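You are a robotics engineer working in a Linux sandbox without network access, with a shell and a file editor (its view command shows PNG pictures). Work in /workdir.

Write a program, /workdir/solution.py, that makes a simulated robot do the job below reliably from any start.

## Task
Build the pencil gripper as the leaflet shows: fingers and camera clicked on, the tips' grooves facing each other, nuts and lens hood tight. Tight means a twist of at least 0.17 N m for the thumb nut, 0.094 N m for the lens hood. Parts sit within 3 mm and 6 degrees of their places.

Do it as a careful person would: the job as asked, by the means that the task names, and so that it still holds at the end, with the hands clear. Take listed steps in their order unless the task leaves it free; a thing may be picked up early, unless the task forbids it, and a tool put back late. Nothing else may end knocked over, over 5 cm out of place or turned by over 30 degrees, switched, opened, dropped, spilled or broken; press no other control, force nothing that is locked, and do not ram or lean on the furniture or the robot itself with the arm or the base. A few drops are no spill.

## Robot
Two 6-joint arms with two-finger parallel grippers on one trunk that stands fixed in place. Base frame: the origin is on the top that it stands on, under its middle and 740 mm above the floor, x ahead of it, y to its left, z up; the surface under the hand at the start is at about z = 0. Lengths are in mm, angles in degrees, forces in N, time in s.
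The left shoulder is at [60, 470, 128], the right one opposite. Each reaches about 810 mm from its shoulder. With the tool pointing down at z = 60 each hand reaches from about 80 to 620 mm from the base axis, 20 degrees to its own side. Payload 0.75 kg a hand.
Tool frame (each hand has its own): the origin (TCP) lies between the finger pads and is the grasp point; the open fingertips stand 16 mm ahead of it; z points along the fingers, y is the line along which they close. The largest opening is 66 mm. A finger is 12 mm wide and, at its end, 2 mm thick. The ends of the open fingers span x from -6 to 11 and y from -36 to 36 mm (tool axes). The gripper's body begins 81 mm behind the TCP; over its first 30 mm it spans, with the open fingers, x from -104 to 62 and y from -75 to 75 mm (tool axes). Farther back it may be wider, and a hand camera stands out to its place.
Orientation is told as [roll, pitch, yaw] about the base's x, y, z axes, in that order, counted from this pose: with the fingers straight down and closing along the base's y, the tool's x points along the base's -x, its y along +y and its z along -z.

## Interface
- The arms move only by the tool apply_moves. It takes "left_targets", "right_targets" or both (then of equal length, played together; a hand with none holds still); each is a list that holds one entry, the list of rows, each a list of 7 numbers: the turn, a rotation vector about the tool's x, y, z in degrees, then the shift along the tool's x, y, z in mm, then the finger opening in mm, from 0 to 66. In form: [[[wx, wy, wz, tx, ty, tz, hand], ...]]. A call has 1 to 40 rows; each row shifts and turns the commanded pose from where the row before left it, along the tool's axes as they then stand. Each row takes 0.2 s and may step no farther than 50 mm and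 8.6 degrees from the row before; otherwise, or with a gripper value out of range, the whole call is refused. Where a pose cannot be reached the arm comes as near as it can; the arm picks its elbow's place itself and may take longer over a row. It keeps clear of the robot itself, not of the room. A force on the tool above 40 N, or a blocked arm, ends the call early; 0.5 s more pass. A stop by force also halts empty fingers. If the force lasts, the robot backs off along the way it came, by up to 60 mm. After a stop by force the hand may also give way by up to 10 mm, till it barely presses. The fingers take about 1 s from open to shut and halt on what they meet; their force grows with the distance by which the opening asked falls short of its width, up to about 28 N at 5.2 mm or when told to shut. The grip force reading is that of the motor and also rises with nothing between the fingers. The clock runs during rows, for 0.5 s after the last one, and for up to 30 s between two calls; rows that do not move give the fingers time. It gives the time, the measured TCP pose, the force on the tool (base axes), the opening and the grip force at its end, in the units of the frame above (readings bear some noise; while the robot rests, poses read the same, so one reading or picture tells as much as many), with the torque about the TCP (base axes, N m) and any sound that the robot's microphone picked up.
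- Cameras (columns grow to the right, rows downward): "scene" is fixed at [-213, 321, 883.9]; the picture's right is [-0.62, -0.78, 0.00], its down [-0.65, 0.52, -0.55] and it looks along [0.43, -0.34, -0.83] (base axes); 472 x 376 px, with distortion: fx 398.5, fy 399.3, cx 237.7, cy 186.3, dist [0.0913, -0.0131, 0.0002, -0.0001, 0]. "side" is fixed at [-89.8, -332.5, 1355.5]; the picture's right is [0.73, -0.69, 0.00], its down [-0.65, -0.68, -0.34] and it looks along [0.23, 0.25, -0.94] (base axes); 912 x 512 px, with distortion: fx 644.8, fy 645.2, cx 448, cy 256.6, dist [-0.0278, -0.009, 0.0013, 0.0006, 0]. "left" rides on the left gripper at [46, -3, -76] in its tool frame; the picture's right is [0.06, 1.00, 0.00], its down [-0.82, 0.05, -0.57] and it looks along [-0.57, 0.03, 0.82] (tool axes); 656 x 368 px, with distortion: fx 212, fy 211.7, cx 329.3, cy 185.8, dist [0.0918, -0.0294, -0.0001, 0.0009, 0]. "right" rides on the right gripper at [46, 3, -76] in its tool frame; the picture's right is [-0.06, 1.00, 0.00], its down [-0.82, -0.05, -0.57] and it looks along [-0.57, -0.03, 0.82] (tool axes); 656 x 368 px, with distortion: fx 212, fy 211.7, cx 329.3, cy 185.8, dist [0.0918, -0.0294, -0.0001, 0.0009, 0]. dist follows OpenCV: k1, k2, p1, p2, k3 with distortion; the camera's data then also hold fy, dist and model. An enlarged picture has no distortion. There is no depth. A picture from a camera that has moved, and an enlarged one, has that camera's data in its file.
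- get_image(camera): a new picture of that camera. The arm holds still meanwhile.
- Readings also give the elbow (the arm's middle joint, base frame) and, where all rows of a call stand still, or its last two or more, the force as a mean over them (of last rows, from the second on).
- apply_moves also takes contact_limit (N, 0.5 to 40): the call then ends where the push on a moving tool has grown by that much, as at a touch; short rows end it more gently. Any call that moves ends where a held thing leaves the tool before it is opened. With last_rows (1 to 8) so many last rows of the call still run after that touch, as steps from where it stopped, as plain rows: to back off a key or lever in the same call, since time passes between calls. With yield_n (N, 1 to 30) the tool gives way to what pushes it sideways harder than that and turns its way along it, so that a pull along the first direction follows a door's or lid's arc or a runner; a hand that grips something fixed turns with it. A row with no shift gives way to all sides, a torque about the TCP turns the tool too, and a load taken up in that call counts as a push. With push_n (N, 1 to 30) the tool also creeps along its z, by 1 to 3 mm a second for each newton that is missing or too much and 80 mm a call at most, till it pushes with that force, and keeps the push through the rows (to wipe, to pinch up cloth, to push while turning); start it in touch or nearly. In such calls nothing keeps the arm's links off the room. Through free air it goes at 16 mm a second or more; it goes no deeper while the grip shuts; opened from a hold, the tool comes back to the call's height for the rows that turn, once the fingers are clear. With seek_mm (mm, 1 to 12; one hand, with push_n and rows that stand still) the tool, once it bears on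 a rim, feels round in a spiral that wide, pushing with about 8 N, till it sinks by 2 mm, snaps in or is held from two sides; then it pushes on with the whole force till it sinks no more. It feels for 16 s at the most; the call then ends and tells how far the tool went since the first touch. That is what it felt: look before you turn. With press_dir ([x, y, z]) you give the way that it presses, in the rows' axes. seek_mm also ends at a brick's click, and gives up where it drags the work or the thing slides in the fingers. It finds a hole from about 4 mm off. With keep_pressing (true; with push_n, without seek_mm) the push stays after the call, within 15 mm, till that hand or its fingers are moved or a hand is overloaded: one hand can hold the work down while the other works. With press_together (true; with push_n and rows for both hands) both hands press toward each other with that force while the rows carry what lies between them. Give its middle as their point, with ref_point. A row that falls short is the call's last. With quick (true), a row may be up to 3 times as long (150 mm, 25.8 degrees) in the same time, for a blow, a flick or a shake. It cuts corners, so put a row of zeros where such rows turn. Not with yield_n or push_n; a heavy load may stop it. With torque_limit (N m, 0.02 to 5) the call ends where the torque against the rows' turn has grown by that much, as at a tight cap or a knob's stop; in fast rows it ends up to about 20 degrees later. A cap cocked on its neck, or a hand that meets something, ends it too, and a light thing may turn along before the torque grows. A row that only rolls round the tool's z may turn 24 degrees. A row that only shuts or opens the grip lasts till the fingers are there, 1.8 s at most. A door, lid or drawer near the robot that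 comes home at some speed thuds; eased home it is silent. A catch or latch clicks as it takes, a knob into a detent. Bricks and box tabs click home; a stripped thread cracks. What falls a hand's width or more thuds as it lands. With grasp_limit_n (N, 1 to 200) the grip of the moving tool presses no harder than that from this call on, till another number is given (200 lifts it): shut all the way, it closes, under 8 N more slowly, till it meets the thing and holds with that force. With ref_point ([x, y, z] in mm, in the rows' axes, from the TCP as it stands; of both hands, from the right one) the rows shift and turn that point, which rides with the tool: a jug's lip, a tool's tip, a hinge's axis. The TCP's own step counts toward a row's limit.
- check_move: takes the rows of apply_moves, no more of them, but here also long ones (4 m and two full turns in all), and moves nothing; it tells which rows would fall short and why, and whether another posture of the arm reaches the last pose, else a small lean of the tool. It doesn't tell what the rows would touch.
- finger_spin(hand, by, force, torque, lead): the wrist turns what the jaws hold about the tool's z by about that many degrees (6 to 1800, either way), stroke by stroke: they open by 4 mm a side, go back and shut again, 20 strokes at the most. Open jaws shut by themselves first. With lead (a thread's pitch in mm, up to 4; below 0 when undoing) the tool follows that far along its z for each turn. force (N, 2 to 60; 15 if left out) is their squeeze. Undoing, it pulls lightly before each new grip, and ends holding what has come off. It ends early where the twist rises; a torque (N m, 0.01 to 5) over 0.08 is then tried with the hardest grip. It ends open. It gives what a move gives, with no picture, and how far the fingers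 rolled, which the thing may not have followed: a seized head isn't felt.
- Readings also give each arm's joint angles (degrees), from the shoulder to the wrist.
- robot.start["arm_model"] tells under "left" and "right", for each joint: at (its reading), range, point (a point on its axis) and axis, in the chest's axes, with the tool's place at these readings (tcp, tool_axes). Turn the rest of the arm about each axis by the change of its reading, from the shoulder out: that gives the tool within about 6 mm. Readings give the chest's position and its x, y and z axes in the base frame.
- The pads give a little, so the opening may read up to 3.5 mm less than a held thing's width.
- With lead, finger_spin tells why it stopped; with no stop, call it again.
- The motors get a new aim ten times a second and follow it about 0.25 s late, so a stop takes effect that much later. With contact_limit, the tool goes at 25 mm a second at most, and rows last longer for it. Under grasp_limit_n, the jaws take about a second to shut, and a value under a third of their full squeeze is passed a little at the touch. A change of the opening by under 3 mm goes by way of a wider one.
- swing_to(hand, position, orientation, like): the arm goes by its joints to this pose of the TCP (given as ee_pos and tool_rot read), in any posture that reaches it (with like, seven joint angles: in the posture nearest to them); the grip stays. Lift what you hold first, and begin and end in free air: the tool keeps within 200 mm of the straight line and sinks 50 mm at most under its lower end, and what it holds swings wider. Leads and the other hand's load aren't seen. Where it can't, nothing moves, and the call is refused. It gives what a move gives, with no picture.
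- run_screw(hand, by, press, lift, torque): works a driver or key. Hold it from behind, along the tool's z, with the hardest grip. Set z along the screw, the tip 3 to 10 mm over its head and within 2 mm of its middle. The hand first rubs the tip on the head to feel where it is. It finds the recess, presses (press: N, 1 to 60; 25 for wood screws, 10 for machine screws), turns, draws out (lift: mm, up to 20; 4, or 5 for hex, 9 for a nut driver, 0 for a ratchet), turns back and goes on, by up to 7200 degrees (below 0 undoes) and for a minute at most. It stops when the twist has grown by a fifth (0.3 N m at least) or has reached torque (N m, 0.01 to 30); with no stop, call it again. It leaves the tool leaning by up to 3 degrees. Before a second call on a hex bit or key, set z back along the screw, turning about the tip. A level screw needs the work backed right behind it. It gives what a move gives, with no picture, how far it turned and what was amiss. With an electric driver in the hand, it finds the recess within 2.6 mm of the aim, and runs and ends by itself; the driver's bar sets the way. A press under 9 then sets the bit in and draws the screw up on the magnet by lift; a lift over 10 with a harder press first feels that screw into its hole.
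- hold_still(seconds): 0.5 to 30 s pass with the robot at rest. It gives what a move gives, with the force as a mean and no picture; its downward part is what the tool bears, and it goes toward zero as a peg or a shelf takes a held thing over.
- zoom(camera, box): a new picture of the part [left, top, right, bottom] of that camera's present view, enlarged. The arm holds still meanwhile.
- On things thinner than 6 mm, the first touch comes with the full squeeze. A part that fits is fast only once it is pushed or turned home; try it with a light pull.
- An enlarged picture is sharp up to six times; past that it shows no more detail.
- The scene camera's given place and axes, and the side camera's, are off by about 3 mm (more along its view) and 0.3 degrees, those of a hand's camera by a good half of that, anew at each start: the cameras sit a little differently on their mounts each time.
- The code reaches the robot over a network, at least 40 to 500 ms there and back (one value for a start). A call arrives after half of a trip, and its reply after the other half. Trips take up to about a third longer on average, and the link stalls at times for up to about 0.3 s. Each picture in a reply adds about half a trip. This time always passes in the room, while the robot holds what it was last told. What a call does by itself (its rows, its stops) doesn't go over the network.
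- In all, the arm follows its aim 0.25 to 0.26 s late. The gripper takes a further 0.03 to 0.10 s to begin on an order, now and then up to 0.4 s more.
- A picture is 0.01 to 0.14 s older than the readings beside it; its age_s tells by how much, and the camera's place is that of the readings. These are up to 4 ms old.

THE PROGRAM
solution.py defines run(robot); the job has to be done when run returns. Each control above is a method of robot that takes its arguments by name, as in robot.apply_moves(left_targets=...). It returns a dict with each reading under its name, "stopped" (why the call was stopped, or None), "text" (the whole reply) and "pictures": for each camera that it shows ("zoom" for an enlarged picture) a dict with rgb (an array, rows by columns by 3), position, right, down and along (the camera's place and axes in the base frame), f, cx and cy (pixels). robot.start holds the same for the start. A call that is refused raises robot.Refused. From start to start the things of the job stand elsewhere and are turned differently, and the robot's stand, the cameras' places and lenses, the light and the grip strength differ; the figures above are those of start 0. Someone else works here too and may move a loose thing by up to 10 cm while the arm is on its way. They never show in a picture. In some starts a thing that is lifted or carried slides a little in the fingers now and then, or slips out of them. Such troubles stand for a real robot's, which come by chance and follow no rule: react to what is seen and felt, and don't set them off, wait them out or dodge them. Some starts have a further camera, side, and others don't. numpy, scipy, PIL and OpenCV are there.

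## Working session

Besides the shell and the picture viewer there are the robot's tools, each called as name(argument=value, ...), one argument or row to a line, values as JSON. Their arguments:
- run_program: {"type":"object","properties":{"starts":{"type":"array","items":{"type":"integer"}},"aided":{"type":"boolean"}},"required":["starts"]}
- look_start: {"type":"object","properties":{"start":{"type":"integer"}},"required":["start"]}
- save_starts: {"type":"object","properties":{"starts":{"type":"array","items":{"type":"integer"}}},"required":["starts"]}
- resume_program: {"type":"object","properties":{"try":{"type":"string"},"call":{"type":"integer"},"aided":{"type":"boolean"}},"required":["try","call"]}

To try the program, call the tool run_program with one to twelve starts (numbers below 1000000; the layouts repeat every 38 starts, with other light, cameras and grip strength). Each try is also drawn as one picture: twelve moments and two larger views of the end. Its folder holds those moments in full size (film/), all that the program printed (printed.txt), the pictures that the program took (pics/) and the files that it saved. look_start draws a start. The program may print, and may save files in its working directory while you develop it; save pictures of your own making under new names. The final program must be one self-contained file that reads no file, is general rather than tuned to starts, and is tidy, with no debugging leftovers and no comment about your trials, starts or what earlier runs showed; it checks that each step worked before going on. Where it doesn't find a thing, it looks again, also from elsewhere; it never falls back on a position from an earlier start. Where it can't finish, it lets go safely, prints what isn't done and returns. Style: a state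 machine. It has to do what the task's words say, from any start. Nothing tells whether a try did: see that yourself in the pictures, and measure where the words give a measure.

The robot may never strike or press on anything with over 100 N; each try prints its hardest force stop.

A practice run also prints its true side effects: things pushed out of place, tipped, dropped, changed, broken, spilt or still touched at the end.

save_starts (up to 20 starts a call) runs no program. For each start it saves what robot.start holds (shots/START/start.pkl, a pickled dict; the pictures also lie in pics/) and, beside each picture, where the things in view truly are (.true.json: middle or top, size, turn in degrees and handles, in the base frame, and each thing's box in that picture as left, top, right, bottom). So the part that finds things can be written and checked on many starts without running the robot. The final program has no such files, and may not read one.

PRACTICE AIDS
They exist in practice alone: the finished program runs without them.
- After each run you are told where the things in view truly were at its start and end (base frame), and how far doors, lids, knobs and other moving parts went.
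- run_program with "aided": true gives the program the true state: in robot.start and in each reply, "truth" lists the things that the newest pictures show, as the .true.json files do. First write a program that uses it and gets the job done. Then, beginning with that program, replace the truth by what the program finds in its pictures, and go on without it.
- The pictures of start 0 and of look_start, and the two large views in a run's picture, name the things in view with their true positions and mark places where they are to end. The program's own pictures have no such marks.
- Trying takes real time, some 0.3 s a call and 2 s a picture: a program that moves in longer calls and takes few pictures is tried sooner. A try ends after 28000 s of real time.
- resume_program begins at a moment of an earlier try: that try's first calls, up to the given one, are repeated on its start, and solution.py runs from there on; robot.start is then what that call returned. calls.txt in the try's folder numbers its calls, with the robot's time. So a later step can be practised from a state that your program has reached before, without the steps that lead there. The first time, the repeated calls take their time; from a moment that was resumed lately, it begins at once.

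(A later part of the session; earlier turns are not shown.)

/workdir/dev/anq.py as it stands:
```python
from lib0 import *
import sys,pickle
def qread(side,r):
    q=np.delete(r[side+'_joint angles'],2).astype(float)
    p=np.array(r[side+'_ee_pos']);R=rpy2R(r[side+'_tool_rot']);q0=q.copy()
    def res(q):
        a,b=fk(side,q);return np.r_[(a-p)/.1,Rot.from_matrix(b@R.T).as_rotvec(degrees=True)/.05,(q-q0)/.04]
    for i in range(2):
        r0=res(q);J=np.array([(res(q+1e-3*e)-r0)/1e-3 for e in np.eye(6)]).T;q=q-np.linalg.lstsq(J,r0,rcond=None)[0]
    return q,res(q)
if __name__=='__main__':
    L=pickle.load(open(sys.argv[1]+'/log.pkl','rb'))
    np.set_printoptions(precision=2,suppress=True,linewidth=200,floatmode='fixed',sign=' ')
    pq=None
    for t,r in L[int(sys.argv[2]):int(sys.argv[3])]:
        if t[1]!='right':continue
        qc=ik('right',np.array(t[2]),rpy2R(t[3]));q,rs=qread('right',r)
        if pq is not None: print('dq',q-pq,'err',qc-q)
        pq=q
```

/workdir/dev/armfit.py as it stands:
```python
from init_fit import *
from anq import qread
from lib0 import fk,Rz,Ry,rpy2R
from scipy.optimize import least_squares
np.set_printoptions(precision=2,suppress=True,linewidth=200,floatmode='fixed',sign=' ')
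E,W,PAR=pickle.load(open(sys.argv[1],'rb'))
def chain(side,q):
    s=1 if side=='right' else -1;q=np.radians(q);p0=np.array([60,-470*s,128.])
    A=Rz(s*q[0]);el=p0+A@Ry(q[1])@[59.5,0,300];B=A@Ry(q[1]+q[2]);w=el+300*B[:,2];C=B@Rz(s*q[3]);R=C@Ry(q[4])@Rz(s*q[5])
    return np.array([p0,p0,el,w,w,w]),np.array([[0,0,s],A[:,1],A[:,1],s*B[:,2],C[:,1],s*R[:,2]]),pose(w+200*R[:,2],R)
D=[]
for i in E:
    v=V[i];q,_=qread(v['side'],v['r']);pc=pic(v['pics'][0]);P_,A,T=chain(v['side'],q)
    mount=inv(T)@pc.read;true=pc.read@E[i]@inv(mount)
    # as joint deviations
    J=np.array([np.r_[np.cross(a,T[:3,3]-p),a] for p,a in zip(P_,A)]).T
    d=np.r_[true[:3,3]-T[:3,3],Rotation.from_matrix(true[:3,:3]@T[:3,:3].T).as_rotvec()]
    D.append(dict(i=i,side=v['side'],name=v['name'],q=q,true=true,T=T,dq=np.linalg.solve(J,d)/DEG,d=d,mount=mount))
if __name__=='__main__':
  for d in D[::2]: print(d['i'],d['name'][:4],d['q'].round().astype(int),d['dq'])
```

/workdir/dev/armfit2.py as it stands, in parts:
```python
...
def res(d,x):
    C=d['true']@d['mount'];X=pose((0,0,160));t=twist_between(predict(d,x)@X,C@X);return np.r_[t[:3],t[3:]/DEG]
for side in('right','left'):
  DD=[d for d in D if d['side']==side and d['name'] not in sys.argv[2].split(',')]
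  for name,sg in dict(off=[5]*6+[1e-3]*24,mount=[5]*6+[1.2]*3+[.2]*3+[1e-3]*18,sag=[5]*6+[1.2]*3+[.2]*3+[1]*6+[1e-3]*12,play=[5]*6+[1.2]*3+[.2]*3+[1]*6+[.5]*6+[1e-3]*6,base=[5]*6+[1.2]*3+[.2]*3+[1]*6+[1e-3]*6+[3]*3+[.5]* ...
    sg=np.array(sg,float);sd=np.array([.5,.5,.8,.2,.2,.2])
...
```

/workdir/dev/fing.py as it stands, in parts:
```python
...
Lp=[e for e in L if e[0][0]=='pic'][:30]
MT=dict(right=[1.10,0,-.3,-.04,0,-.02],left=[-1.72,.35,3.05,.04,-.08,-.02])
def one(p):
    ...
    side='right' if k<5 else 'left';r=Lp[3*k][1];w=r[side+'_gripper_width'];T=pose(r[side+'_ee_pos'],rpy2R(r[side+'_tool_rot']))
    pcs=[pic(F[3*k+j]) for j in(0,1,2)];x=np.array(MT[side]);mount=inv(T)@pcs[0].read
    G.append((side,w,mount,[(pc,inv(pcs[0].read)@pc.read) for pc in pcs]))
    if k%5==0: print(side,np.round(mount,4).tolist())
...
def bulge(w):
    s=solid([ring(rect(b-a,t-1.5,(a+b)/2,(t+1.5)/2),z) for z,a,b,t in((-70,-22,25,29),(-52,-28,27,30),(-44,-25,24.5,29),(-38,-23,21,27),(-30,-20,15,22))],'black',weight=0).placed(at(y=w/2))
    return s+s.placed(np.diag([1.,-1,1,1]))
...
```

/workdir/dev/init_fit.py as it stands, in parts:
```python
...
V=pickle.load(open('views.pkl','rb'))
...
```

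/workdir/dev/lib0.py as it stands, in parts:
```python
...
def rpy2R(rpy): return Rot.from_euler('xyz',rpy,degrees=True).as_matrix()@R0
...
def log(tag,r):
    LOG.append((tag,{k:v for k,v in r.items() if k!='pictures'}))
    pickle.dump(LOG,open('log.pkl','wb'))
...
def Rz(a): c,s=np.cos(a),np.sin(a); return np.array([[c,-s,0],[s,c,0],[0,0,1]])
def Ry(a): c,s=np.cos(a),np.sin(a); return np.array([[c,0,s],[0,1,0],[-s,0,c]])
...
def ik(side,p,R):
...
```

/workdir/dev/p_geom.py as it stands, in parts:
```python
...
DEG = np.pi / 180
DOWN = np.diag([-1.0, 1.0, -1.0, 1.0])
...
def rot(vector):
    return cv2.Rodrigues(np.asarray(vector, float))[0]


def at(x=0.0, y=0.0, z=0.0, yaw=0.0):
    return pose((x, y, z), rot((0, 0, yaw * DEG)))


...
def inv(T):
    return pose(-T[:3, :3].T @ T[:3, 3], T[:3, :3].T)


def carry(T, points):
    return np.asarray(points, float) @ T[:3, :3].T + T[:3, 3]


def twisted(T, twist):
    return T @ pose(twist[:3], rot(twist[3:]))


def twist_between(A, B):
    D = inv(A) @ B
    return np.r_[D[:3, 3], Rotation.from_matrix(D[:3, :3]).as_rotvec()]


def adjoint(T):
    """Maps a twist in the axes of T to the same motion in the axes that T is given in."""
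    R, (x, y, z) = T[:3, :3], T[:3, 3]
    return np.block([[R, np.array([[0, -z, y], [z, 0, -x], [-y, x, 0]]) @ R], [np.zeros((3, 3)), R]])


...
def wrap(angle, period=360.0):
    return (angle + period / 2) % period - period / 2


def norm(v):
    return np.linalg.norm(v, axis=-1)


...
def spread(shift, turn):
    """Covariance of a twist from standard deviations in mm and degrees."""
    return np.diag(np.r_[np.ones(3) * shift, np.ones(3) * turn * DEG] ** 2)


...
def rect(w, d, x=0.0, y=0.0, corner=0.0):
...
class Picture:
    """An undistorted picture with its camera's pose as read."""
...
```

```bash
cd /workdir/dev; python - <<'E'
import sys;sys.argv=['','gba.pkl']
from armfit import *
for d in D[:64:4]+D[70::8]:
    s=d['side'];r=V[d['i']]['r'];C=d['T']@d['mount'];n=np.array([46.4,2.8 if s=='right' else -2.8,-75.9])
    q=np.delete(r[s+'_joint angles'],2);T=chain(s,q)[2]
    print(s[0],d['q'].round().astype(int),'cam-nom(base)',C[:3,3]-carry(d['T'],n),'tool',d['mount'][:3,3]-n,'fk-ee',T[:3,3]-r[s+'_ee_pos'])
E
```

```text
l [  18   56   29   27  115 -125] cam-nom(base) [ 0.06  0.13 -0.19] tool [ 0.20 -0.08  0.09] fk-ee [-0.07  0.04  0.11]
l [ 47  30  75 -31  80 104] cam-nom(base) [-0.15 -0.08 -0.37] tool [ 0.33  0.06  0.24] fk-ee [-0.33 -0.25 -0.46]
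l [ 44  -7 131   9  23 -14] cam-nom(base) [-0.25  0.21  0.12] tool [ 0.20 -0.06 -0.27] fk-ee [ 0.04 -0.12 -0.16]
l [  42   47   49    7  115 -166] cam-nom(base) [ 0.41 -0.09 -0.13] tool [ 0.41 -0.13 -0.10] fk-ee [-0.23  0.21 -0.10]
l [ 65   1 123 -19  25  30] cam-nom(base) [-0.13  0.26  0.02] tool [ 0.23  0.07 -0.17] fk-ee [-0.05  0.01 -0.16]
l [  34    1  113    1   65   34] cam-nom(base) [ 0.14  0.10  0.14] tool [-0.14  0.10 -0.14] fk-ee [ 0.06  0.16 -0.42]
l [ 51  23  86 -15  98 152] cam-nom(base) [-0.03 -0.26 -0.10] tool [ 0.27  0.08 -0.04] fk-ee [ 0.24  0.11 -0.36]
l [ 82   7 112 -23  84 139] cam-nom(base) [-0.20  0.33 -0.10] tool [-0.06  0.37  0.15] fk-ee [ 0.19  0.09  0.08]
l [ 74  16  95   0  68  74] cam-nom(base) [-0.14 -0.02 -0.21] tool [ 0.15 -0.02  0.21] fk-ee [ 0.16  0.13 -0.18]
l [  65   40   58   18  107 -144] cam-nom(base) [ 0.14 -0.17 -0.07] tool [ 0.21  0.08 -0.05] fk-ee [ 0.18  0.23 -0.46]
l [  67   48   32    0   99  112] cam-nom(base) [-0.23 -0.03 -0.07] tool [ 0.19  0.14  0.07] fk-ee [-0.02  0.07 -0.13]
r [ 80  47  41 -26 112 124] cam-nom(base) [-0.98  0.35 -0.68] tool [ 1.13 -0.52  0.10] fk-ee [ 0.00 -0.20 -0.29]
r [  62   21   80    0   79  152] cam-nom(base) [-0.94  0.25 -0.90] tool [ 0.25 -0.94  0.90] fk-ee [-0.02  0.10 -0.22]
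r [ 66 -13 139 -29   9  33] cam-nom(base) [-1.31  0.15 -0.85] tool [ 0.98  1.21  0.21] fk-ee [-0.08  0.02 -0.75]
r [ 77  17  99 -25  84 134] cam-nom(base) [-0.82  0.39 -0.71] tool [ 1.07 -0.39  0.16] fk-ee [-0.08 -0.24 -0.39]
r [  35   12  107   30   77 -126] cam-nom(base) [-0.66  0.43 -0.74] tool [-0.28 -0.03  1.04] fk-ee [-0.06  0.18 -0.33]
r [ 93  -4 127 -37  63 112] cam-nom(base) [-1.22  0.10 -0.96] tool [ 1.55  0.09  0.16] fk-ee [ 0.21  0.06 -0.26]
r [ 31 -18 136   1  60  31] cam-nom(base) [-1.34  0.03 -0.68] tool [ 1.34  0.02  0.67] fk-ee [-0.15 -0.55 -0.44]
r [   1    8  110   34   71 -114] cam-nom(base) [-1.03 -0.02 -0.98] tool [ 0.39  1.02  0.90] fk-ee [-0.16  0.39 -0.20]
r [  61   32   75   16   99 -150] cam-nom(base) [-0.78  0.33 -0.88] tool [ 0.02 -0.67  1.02] fk-ee [-0.03  0.08 -0.49]
r [ 69  26  86 -35  60  85] cam-nom(base) [-1.35  0.00 -0.78] tool [ 1.56  0.00 -0.06] fk-ee [-0.13 -0.27 -0.34]
```

```bash
cd /workdir/dev; python - <<'E'
s=open('armfit.py').read()
s=s.replace("mount=inv(T)@pc.read;true","mount=inv(T)@pc.read;mount[:3,3]=46.6,2.8 if v['side']=='right' else -2.8,-75.9;true")
open('armfit.py','w').write(s)
s=open('armfit2.py').read()
s=s.replace("return np.r_[t[:3],t[3:]/DEG]","return np.r_[t[:3],t[3:]/DEG]").replace("base=[5]*6+[1.2]*3+[.2]*3+[1]*6+[1e-3]*6+[3]*3+[.5]*3","base=[5]*6+[2]*3+[.2]*3+[1e-3]*12+[3]*3+[.5]*3,base2=[5]*6+[2]*3+[.2]*3+[1]*6+[.3]*6+[3]*3+[.5]*3")
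open('armfit2.py','w').write(s)
E
python armfit2.py gba.pkl none | grep -A2 base
```

```text
right base mad [ 0.14  0.15  0.30  0.12  0.06  0.06] cost 45
    [-0.07 -0.14  0.17  0.62 -0.53  5.96] [ 1.18  0.07 -0.31 -0.05 -0.01 -0.01] 
    [ 0.00 -0.00 -0.00 -0.00  0.00  0.00] [ 0.00 -0.00 -0.00 -0.00  0.00  0.00] [-0.46 -0.26  0.30  0.01  0.11 -0.11]
right base2 mad [ 0.17  0.19  0.28  0.12  0.06  0.06] cost 44
    [-0.07 -0.09  0.26  0.63 -0.52  5.95] [ 1.18  0.21 -0.42 -0.04 -0.01 -0.01] 
    [-0.00 -0.01 -0.04 -0.12 -0.07  0.01] [ 0.00 -0.00  0.00 -0.00  0.01  0.02] [-0.48 -0.37  0.05 -0.01  0.11 -0.12]
--
left base mad [ 0.20  0.27  0.18  0.18  0.08  0.06] cost 37
    [-0.96  0.14 -0.11  1.77  1.87 -1.82] [-1.75  0.64  2.91  0.05 -0.07 -0.03] 
    [-0.00  0.00 -0.00  0.00 -0.00 -0.00] [ 0.00 -0.00 -0.00  0.00 -0.00 -0.00] [ 2.28  2.64  1.85 -0.19  0.05 -0.45]
left base2 mad [ 0.25  0.29  0.24  0.17  0.07  0.05] cost 36
    [-0.96  0.09 -0.07  1.78  1.88 -1.82] [-1.76  0.56  2.95  0.05 -0.07 -0.03] 
    [ 0.00  0.01 -0.01 -0.06 -0.04 -0.01] [-0.00  0.00 -0.00  0.03  0.00 -0.03] [ 2.31  2.53  2.00 -0.21  0.03 -0.46]
```

```bash
cd /workdir/dev; python - <<'E'
s=open('fing.py').read()
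s=s.replace("mount=inv(T)@pcs[0].read\n","mount=inv(T)@pcs[0].read;mount[:3,3]=46.6,2.8 if side=='right' else -2.8,-75.9\n").replace("right=[1.10,0,-.3,-.04,0,-.02],left=[-1.72,.35,3.05,.04,-.08,-.02]","right=[1.18,0.1,-.3,-.05,0,-.01],left=[-1.75,.6,2.9,.05,-.07,-.03]")
s=s.replace("rect(b-a,t-1.5,(a+b)/2,(t+1.5)/2),z) for z,a,b,t in((-70,-22,25,29),(-52,-28,27,30),(-44,-25,24.5,29),(-38,-23,21,27),(-30,-20,15,22))","rect(b-a,t-4,(a+b)/2,(t+4)/2),z) for z,a,b,t in((-70,-22,27,32),(-52,-26,31,34),(-44,-23,28.5,34),(-38,-20,24,32),(-30,-17,15,24))")
open('fing.py','w').write(s)
E
python fing.py
```

```text
right [[-0.0591, -0.8169, -0.5737, 46.6], [0.9982, -0.0495, -0.0324, 2.8], [-0.002, -0.5746, 0.8184, -75.9], [0.0, 0.0, 0.0, 1.0]]
left [[0.0604, -0.817, -0.5734, 46.6], [0.9982, 0.0486, 0.0359, -2.8], [-0.0015, -0.5745, 0.8185, -75.9], [0.0, 0.0, 0.0, 1.0]]
[66.0, 45.0, 25.0, 8.1, 0.0, 66.0, 45.0, 25.0, 8.1, 0.0]
0.7722799428504958 {'a0': -1.37, 'b0': 8.63, 'y0': -0.1, 't0': 1.64, 'a1': -17.37, 'b1': 17.0, 'b2': 17.59, 'y1': 4.36, 't1': 22.34}
{'right': array([ 1.14, -0.03, -0.11, -0.03, -0.13,  0.04]), 'left': array([-1.59,  0.53,  3.01,  0.06, -0.03, -0.21])}
```

```bash
cd /workdir/dev; cat > anlag.py <<'E'
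exec(open('anf.py').read().split('for run in')[0])
def grav(side,q):
    P_,A,p=chain(side,q);g=np.array([0,0,-1.])
    pts=[((P_[1]+P_[2])/2,1.0,1),((P_[2]+P_[3])/2,.7,2),(p*.4+P_[3]*.6,.8,5)]
    return np.array([sum(m*9.81e-3*np.cross(c-P_[j],g)@A[j] for c,m,k in pts if k>=j) for j in range(6)])
im=np.full((2*400,3*500,3),255,np.uint8)
for k,run in enumerate(('009_start0','010_start0','012_start0','008_start1')):
  L=pickle.load(open('../runs/'+run+'/log.pkl','rb'))
  for side in('right','left'):
    pq=None
    for t,r in L:
        if t[0]!='go' or t[1]!=side: continue
        qc=ik(side,np.array(t[2]),rpy2R(t[3]));q,_=qread(side,r)
        if qc is not None and pq is not None:
            G=grav(side,q)
            for j in range(6):
                if abs(q-pq)[j]>1.5:
                    x=G[j]/[1,8,5,1,1,1][j] if j in(1,2) else (G[j]/2+.5)
                    cv2.circle(im,(int(j%3*500+x*480),int(j//3*400+200-(qc-q)[j]*70)),3,[(255,0,0),(0,160,0),(0,0,255),(0,0,0)][k],-1 if (q-pq)[j]>0 else 1)
        pq=q
for j in(0,1):
    for d in(-2,-1,0,1,2): cv2.line(im,(0,j*400+200-d*70),(1500,j*400+200-d*70),(200,200,200) if d else (0,0,0))
Image.fromarray(im).save('/tmp/v.png')
E
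python anlag.py
```

```text
(no output)
```

View /tmp/v.png

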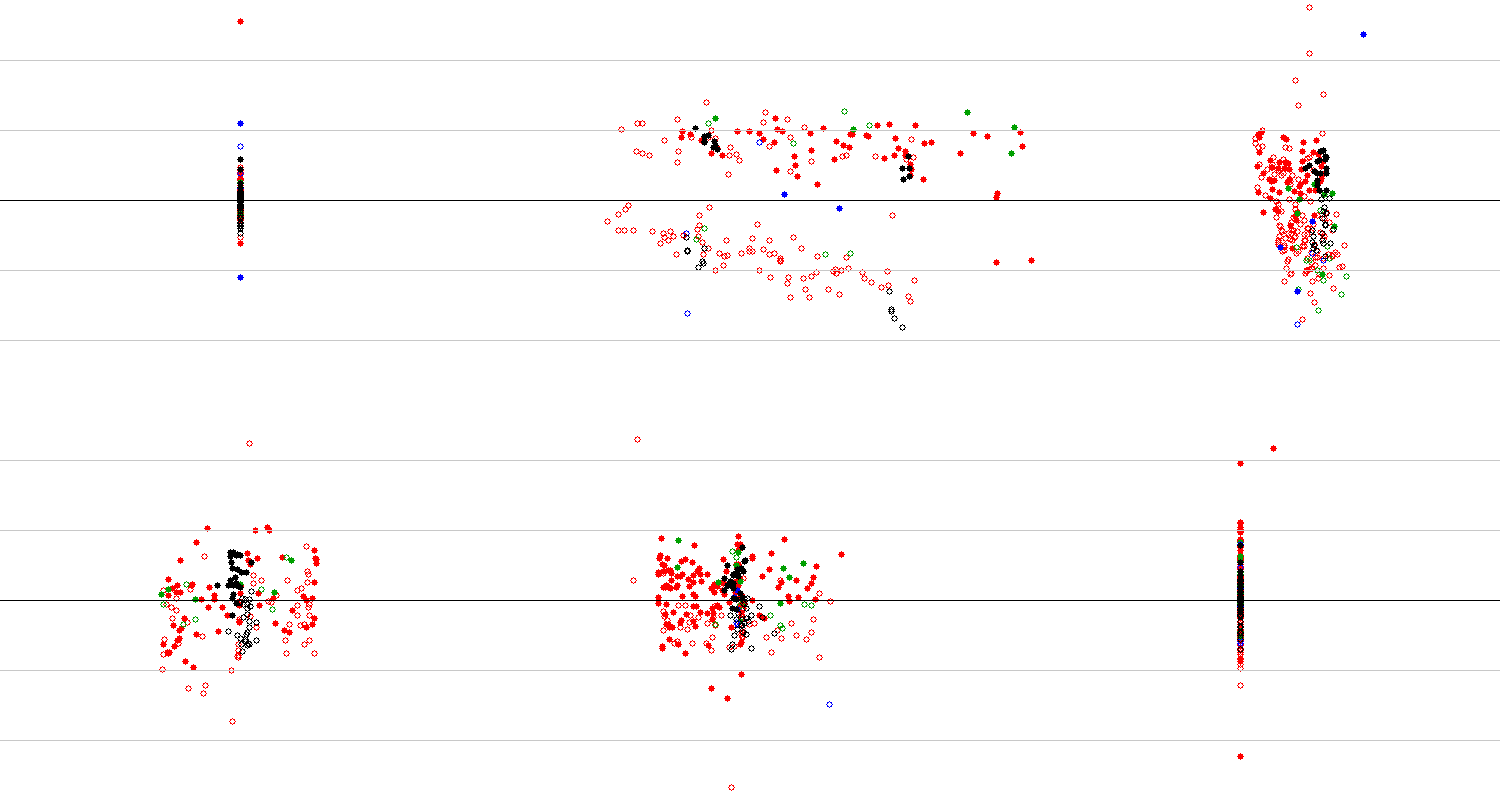

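```bash
cd /workdir/dev; python - <<'E'
from lib0 import *
from scipy.optimize import least_squares
import glob
def fk2(side,q,x):
    s=1 if side=='right' else -1;q=np.radians(q)
    A=Rz(s*q[0]);B=A@Ry(q[1]+q[2]);R=B@Rz(s*q[3])@Ry(q[4])@Rz(s*q[5])
    return np.array([60+x[0],(-470+x[1])*s,128+x[2]])+A@Ry(q[1])@[59.5+x[3],0,300+x[4]]+(300+x[5])*B[:,2]+(200+x[6])*R[:,2],R
D=[]
for run in('009_start0','010_start0','008_start1','012_start0','014_start0'):
    for t,r in pickle.load(open(f'../runs/{run}/log.pkl','rb')):
        if t[0]=='go': D.append((t[1],np.delete(r[t[1]+'_joint angles'],2),np.array(r[t[1]+'_ee_pos'])))
r=least_squares(lambda x:np.concatenate([fk2(s,q,x)[0]-p for s,q,p in D]),np.zeros(7));print(r.x.round(2),r.fun.std())
E_=[]
for n in range(40):
    S=pickle.load(open(f'../shots/{n}/start.pkl','rb'))
    E_.append(np.r_[[fk2(s,np.delete(S[s+'_joint angles'],2),r.x)[0]-S[s+'_ee_pos'] for s in('left','right')]].ravel())
    if n%8==0: print(S['left_ee_pos'],S['right_ee_pos'],S['chest position'],S['arm_model']['left']['point'][1],S['pictures']['scene']['position'],S['pictures']['right']['f'])
print(np.abs(E_).max(0).round(2),np.mean(E_,0).round(2))
print(S['pictures']['right']['along'],S['pictures']['right'].keys())
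E
```

```text
[-0.01 -0.05  0.19  0.08 -0.02  0.04 -0.15] 0.23569050600143535
[288.8, 30.4, 250.4] [298.8, -190.2, 252.4] [0.1, 0.1, 128.0] [60.0, 470.0, 0.0] [-213.   321.   883.9] 212.0
[349.0, 231.4, 252.1] [278.7, -81.1, 278.6] [0.2, 0.0, 128.1] [60.0, 470.0, 0.0] [ 673.7 -489.9  911.9] 212.0
[396.8, 470.4, 308.8] [271.3, -228.3, 312.9] [-0.1, -0.0, 128.0] [60.0, 470.0, 0.0] [ 381.9 -815.4  745.8] 212.0
[396.8, 470.5, 290.0] [321.9, -267.7, 294.3] [-0.1, 0.1, 128.0] [60.0, 470.0, 0.0] [-250.3 -294.3  919.6] 212.0
[346.0, 76.7, 250.5] [339.1, -245.5, 252.4] [0.1, 0.0, 128.0] [60.0, 470.0, 0.0] [ 583.5 -733.1  669.3] 212.0
[0.42 0.5  0.63 0.64 0.44 0.6 ] [ 0.    0.13 -0.01 -0.09  0.03  0.13]
[ 0.5677 -0.0414 -0.8222] dict_keys(['position', 'right', 'down', 'along', 'f', 'cx', 'cy', 'fy', 'dist', 'model', 'age_s', 'rgb'])
```

```bash
cd /workdir/dev; cat > p_frames.py <<'E'
from p_geom import *

# ---------------------------------------------------------------- what is known of all poses

class Estimate:
    """One Kalman filter over the errors of all frames: arms, cameras and things."""

    def __init__(self):
        self.frames, self.cov = [], np.zeros((0, 0))

    def add(self, frame):
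        self.frames.append(frame)
        self.cov = np.pad(self.cov, (0, 6))
        return slice(len(self.cov) - 6, len(self.cov))

    def slopes(self, viewer, frame):
        return adjoint(inv(frame.pose())) @ (frame.motion() - viewer.motion())

    def doubt(self, viewer, frame):
        H = self.slopes(viewer, frame)
        return H @ self.cov @ H.T

    def learn(self, viewer, frame, seen, info, pull, floor):
        """Takes in that the frame was seen at this pose from the viewer. floor is the least doubt of such a sight."""
        H, total = self.slopes(viewer, frame), np.zeros(len(self.cov))
        for _ in range(3):
            H = self.slopes(viewer, frame)
            miss = twist_between(inv(viewer.pose()) @ frame.pose(), seen) + H @ total
            gain = self.cov @ H.T @ np.linalg.inv(np.eye(6) + info @ (H @ self.cov @ H.T + floor))
            step = gain @ (info @ miss + pull) - total
            for each in self.frames:
                each.correct(step[each.slot])
            total += step
        self.cov = self.cov - gain @ info @ H @ self.cov
        self.cov = (self.cov + self.cov.T) / 2


class Frame:
    """A pose in the axes of a parent frame."""

    def __init__(self, estimate, parent, local, doubt):
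        self.estimate, self.slot = estimate, estimate.add(self)
        self.put(parent, local, doubt)

    def put(self, parent, local, doubt):
        self.parent, self.local = parent, local
        self.estimate.cov[self.slot] = self.estimate.cov[:, self.slot] = 0
        self.loosen(doubt)

    def loosen(self, doubt):
        self.estimate.cov[self.slot, self.slot] += doubt

    def pose(self):
        return self.local if self.parent is None else self.parent.pose() @ self.local

    def own_motion(self):
        return adjoint(self.pose())

    def motion(self):
        """The twist in the base axes that each error of the estimate gives this frame."""
        G = np.zeros((6, len(self.estimate.cov))) if self.parent is None else self.parent.motion()
        G[:, self.slot] += self.own_motion()
        return G

    def correct(self, twist):
        self.local = twisted(self.local, twist)
E
cat > p_arm.py <<'E'
from p_frames import *

# ---------------------------------------------------------------- arms

ELBOW, FOREARM, HAND = np.array([59.55, 0, 300]), 300.0, 199.85
UPPER, CRANK = norm(ELBOW), np.arctan2(ELBOW[0], ELBOW[2])
JOINT_RANGE = np.array([[-170, -100, 12, -170, 14, -171], [170, 68, 172, 170, 123, 171]])
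JOINT_LAG = np.array([[-0.15, -1.9, -0.7, -0.3, -0.3, -0.25], [0.15, 0.1, 0.15, 0.3, 0.3, 0.25]])
JOINT_SCATTER = np.array([0.07, 0.1, 0.2, 0.17, 0.17, 0.15])
WIDEST = 66.0


def linkage(sign, joints):
    """The tool's pose from the shoulder, and the twist of each joint."""
    q = np.asarray(joints) * DEG
    waist = rot((0, 0, sign * q[0]))
    elbow, forearm = waist @ rot((0, q[1], 0)) @ ELBOW, waist @ rot((0, q[1] + q[2], 0))
    wrist, rolled = elbow + FOREARM * forearm[:, 2], forearm @ rot((0, 0, sign * q[3]))
    tool = rolled @ rot((0, q[4], 0)) @ rot((0, 0, sign * q[5]))
    axes = np.array([(0, 0, sign), waist[:, 1], waist[:, 1], sign * forearm[:, 2], rolled[:, 1], sign * tool[:, 2]])
    points = np.array([np.zeros(3), np.zeros(3), elbow, wrist, wrist, wrist])
    return pose(wrist + HAND * tool[:, 2], tool), np.c_[np.cross(points, axes), axes].T


def solve_joints(sign, T):
    """The joints that bring the tool to T from the shoulder, or None beyond the arm's length."""
    wrist = T[:3, 3] - HAND * T[:3, 2]
    span, bearing = norm(wrist), np.arctan2(wrist[1], wrist[0])
    if not 20 < span < UPPER + FOREARM:
        return None
    lift = np.arctan2(norm(wrist[:2]), wrist[2]) - np.arccos((UPPER ** 2 + span ** 2 - FOREARM ** 2) / (2 * UPPER * span))
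    bend = np.arccos((span ** 2 - UPPER ** 2 - FOREARM ** 2) / (2 * UPPER * FOREARM))
    M = (rot((0, 0, bearing)) @ rot((0, lift + bend, 0))).T @ T[:3, :3]
    return np.array([sign * bearing, lift - CRANK, bend + CRANK, sign * np.arctan2(M[1, 2], M[0, 2]),
                     np.arccos(np.clip(M[2, 2], -1, 1)), sign * np.arctan2(M[2, 1], -M[2, 0])]) / DEG


class Links(Frame):
    """The tool from the shoulder. Its errors are the offsets of the joints' readings."""

    def __init__(self, estimate, parent, sign):
        self.sign, self.read, self.offsets = sign, np.zeros(6), np.zeros(6)
        super().__init__(estimate, parent, np.eye(4), np.diag(np.array([1.2, 1.0, 1.0, 2.0, 2.0, 4.0]) * DEG) ** 2)

    def own_motion(self):
        return adjoint(self.parent.pose()) @ self.twists

    def correct(self, twist):
        self.offsets = self.offsets + twist / DEG
        self.local, self.twists = linkage(self.sign, self.read + self.offsets)


class Arm:
    """Moves one arm to true poses, making up for the errors of its readings and the friction of its joints."""

    def __init__(self, link, estimate, side):
        self.link, self.estimate, self.side = link, estimate, side
        self.sign = 1 if side == 'right' else -1
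        self.shoulder = at(60, -470 * self.sign, 128.2)
        self.stand = Frame(estimate, None, self.shoulder, spread(2.5, 0.35))
        self.links = Links(estimate, self.stand, self.sign)
        self.tool = Frame(estimate, self.links, np.eye(4), spread(0.25, 0.07))
        self.lag, self.opening = JOINT_LAG.copy(), WIDEST
        self.update(link.robot.start)
        self.command = self.read_pose(self.joints + self.lag.mean(0))
        mount = inv(self.read_pose(self.joints)) @ Picture(link.robot.start['pictures'][side]).read
        self.mount, self.camera = mount, Frame(estimate, self.tool, mount, spread([1.3, 1.3, 2.5], 0.15))
        self.last_look = self.tool.pose()

    def read_pose(self, joints):
        return self.shoulder @ linkage(self.sign, joints)[0]

    def update(self, reply):
        """Takes the readings; the pose read sharpens the rounded joint angles."""
        q = np.delete(reply[self.side + '_joint angles'], 2)
        turn = Rotation.from_euler('xyz', reply[self.side + '_tool_rot'], degrees=True).as_matrix()
        T, twists = linkage(self.sign, q)
        scale = 1 / np.r_[[0.1] * 3, [0.05 * DEG] * 3]
        J = scale[:, None] * (adjoint(inv(T)) @ twists) * DEG
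        miss = scale * twist_between(self.shoulder @ T, pose(reply[self.side + '_ee_pos'], turn) @ DOWN)
        self.joints = self.links.read = q + np.linalg.solve(J.T @ J + np.eye(6) / 0.035 ** 2, J.T @ miss)
        self.links.correct(np.zeros(6))
        self.width = reply[self.side + '_gripper_width']

    def age(self):
        """What a look taught about the play of the arm holds only near the pose of that look."""
        moved = twist_between(self.last_look, self.tool.pose())
        kept = np.exp(-norm(moved[:3]) / 150 - norm(moved[3:]) / (60 * DEG))
        slot, cov = self.tool.slot, self.estimate.cov
        self.tool.local = twisted(np.eye(4), kept * twist_between(np.eye(4), self.tool.local))
        cov[slot] *= kept
        cov[:, slot] *= kept
        self.tool.loosen((1 - kept ** 2) * spread(0.25, 0.07))
        self.links.loosen(np.eye(6) * (0.01 * DEG) ** 2)
        self.last_look = self.tool.pose()

    def pose(self):
        return self.tool.pose()

    def joints_for(self, T):
        q = solve_joints(self.sign, inv(self.stand.local) @ T @ inv(self.tool.local))
        if q is None:
            return None
        q = wrap(q - self.links.offsets)
        return q if (q > JOINT_RANGE[0]).all() and (q < JOINT_RANGE[1]).all() else None

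    def pose_at(self, joints):
        return self.stand.local @ linkage(self.sign, joints + self.links.offsets)[0] @ self.tool.local

    def play(self, commands, opening=None, rest=1, **limits):
        """Commands these joint angles row by row."""
        self.opening = self.opening if opening is None else float(np.clip(opening, 0, WIDEST))
        rows = []
        for q in commands:
            goal = self.read_pose(q)
            whole = twist_between(self.command, goal)
            for left in range(int(max(norm(whole[:3]) / 48, norm(whole[3:]) / (8.3 * DEG))) + 1, 0, -1):
                step = twist_between(self.command, goal) / left
                self.command = twisted(self.command, step)
                rows.append([*map(float, step[3:] / DEG), *map(float, step[:3]), self.opening])
        rows += [[0.0] * 6 + [self.opening]] * rest
        for first in range(0, len(rows), 40):
            reply = self.link.call('apply_moves', **{self.side + '_targets': [rows[first:first + 40]]}, **limits)
            if reply['stopped']:
                self.command = self.read_pose(self.joints + self.lag.mean(0))
                return False
        return True

    def follow(self, path, opening=None, rest=1):
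        """Leads the joints along the path, each commanded ahead by its lag in the way that it turns."""
        before, lead, commands = self.joints, self.lag.mean(0), []
        for q in path:
            turning = abs(q - before) > 0.04
            lead = np.where(turning, np.where(q > before, self.lag[1], self.lag[0]), lead)
            before = np.where(turning, q, before)
            commands.append(q + lead)
        return self.play(commands, opening, rest)

    def line(self, goal, pace, start=None):
        """Joint angles along the straight way to the pose, eased at both ends; None if it can't be reached."""
        first, last = self.joints if start is None else start, self.joints_for(goal)
        if last is None:
            return None
        origin = self.pose_at(first)[:3, 3]
        count = int(1.3 * max(norm(goal[:3, 3] - origin) / pace, abs(last - first).max() / 7)) + 1
        path = []
        for t in np.arange(1, count + 1) / count:
            t = t - 0.6 * np.sin(2 * np.pi * t) / (2 * np.pi)
            blend = first + t * (last - first)
            q = self.joints_for(pose(origin + t * (goal[:3, 3] - origin), self.pose_at(blend)[:3, :3]))
            path.append(blend if q is None or abs(q - blend).max() > 60 else q)
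        return path

    def move(self, *goals, pace=25.0, opening=None, rest=1):
        path = [self.joints]
        for goal in goals:
            leg = self.line(goal, pace, path[-1])
            if leg is None:
                raise Trouble('a pose is out of reach')
            path += leg
        return self.follow(path[1:], opening, rest)

    def nudge(self, steps):
        """Turns some joints by these small steps while the others rest, and learns how far they lag."""
        before, way = self.joints, (steps > 0).astype(int)
        lead = np.where(steps == 0, self.lag.mean(0), self.lag[way, range(6)])
        done = self.play([before + steps + lead])
        short = np.clip(before + steps - self.joints, -0.5, 0.5) * (steps != 0)
        self.lag[way, range(6)] += 0.35 * short
        self.lag = np.clip(self.lag, JOINT_LAG - 1.3, JOINT_LAG + 1.3)
        return done

    def miss(self, goal, point):
        """How far the tool is from the goal at a point of the goal, in the base axes."""
        now = self.pose()
        held = carry(inv(goal), point)
        return np.r_[point - carry(now, held), Rotation.from_matrix(goal[:3, :3] @ now[:3, :3].T).as_rotvec() / DEG]

    def slopes(self, point):
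        """How the point and the tool move for a degree of each joint."""
        J = adjoint(pose(-point)) @ self.links.own_motion()
        return np.r_[J[:3] * DEG, J[3:]]

    def settle(self, goal, point, tolerance, tries=14):
        """Nudges as few joints as will do till the tool is within the tolerance (x, y, z, and degrees about them)."""
        tolerance = np.array(tolerance, float)
        for attempt in range(tries):
            miss = self.miss(goal, point) / tolerance
            if max(norm(miss[:2]), abs(miss[2:]).max()) < 1 + 0.6 * attempt / tries:
                return True
            J, options = self.slopes(point) / tolerance[:, None], []
            for choice in range(1, 64):
                used = (choice >> np.arange(6)) % 2
                A = J * used
                steps = np.linalg.solve(A.T @ A + 0.05 * np.eye(6), A.T @ miss) * used
                options.append((norm(miss - A @ steps) ** 2 + 0.2 * ((A * JOINT_SCATTER) ** 2).sum() + 0.03 * used.sum(), steps))
            if not self.nudge(min(options, key=lambda option: option[0])[1]):
                break
        return False

    def grip(self, opening, **limits):
        """Opens or shuts the fingers while the joints rest."""
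        self.play([self.joints + self.lag.mean(0)], rest=0)
        return self.play([], opening, rest=3, **limits)

    def resync(self):
        """After a stop or a spin the commanded pose is unknown; a swing in free air sets it anew."""
        T = self.read_pose(self.joints + self.lag.mean(0))
        angles = Rotation.from_matrix((T @ DOWN)[:3, :3]).as_euler('xyz', degrees=True)
        try:
            self.link.call('swing_to', hand=self.side, position=T[:3, 3].tolist(), orientation=angles.tolist(),
                           like=np.insert(self.joints, 2, 0).tolist())
            self.command = T
        except self.link.robot.Refused:
            pass


class Trouble(Exception):
    """A step that went wrong."""


class Link:
    """Passes calls to the robot and its readings to the arms."""

    def __init__(self, robot):
        self.robot, self.arms, self.clicks = robot, [], 0

    def call(self, name, **arguments):
        reply = getattr(self.robot, name)(**arguments)
        for arm in self.arms:
            if arm.side + '_joint angles' in reply:
                arm.update(reply)
        self.reply = reply
        return reply
E
```

```text
(no output)
```

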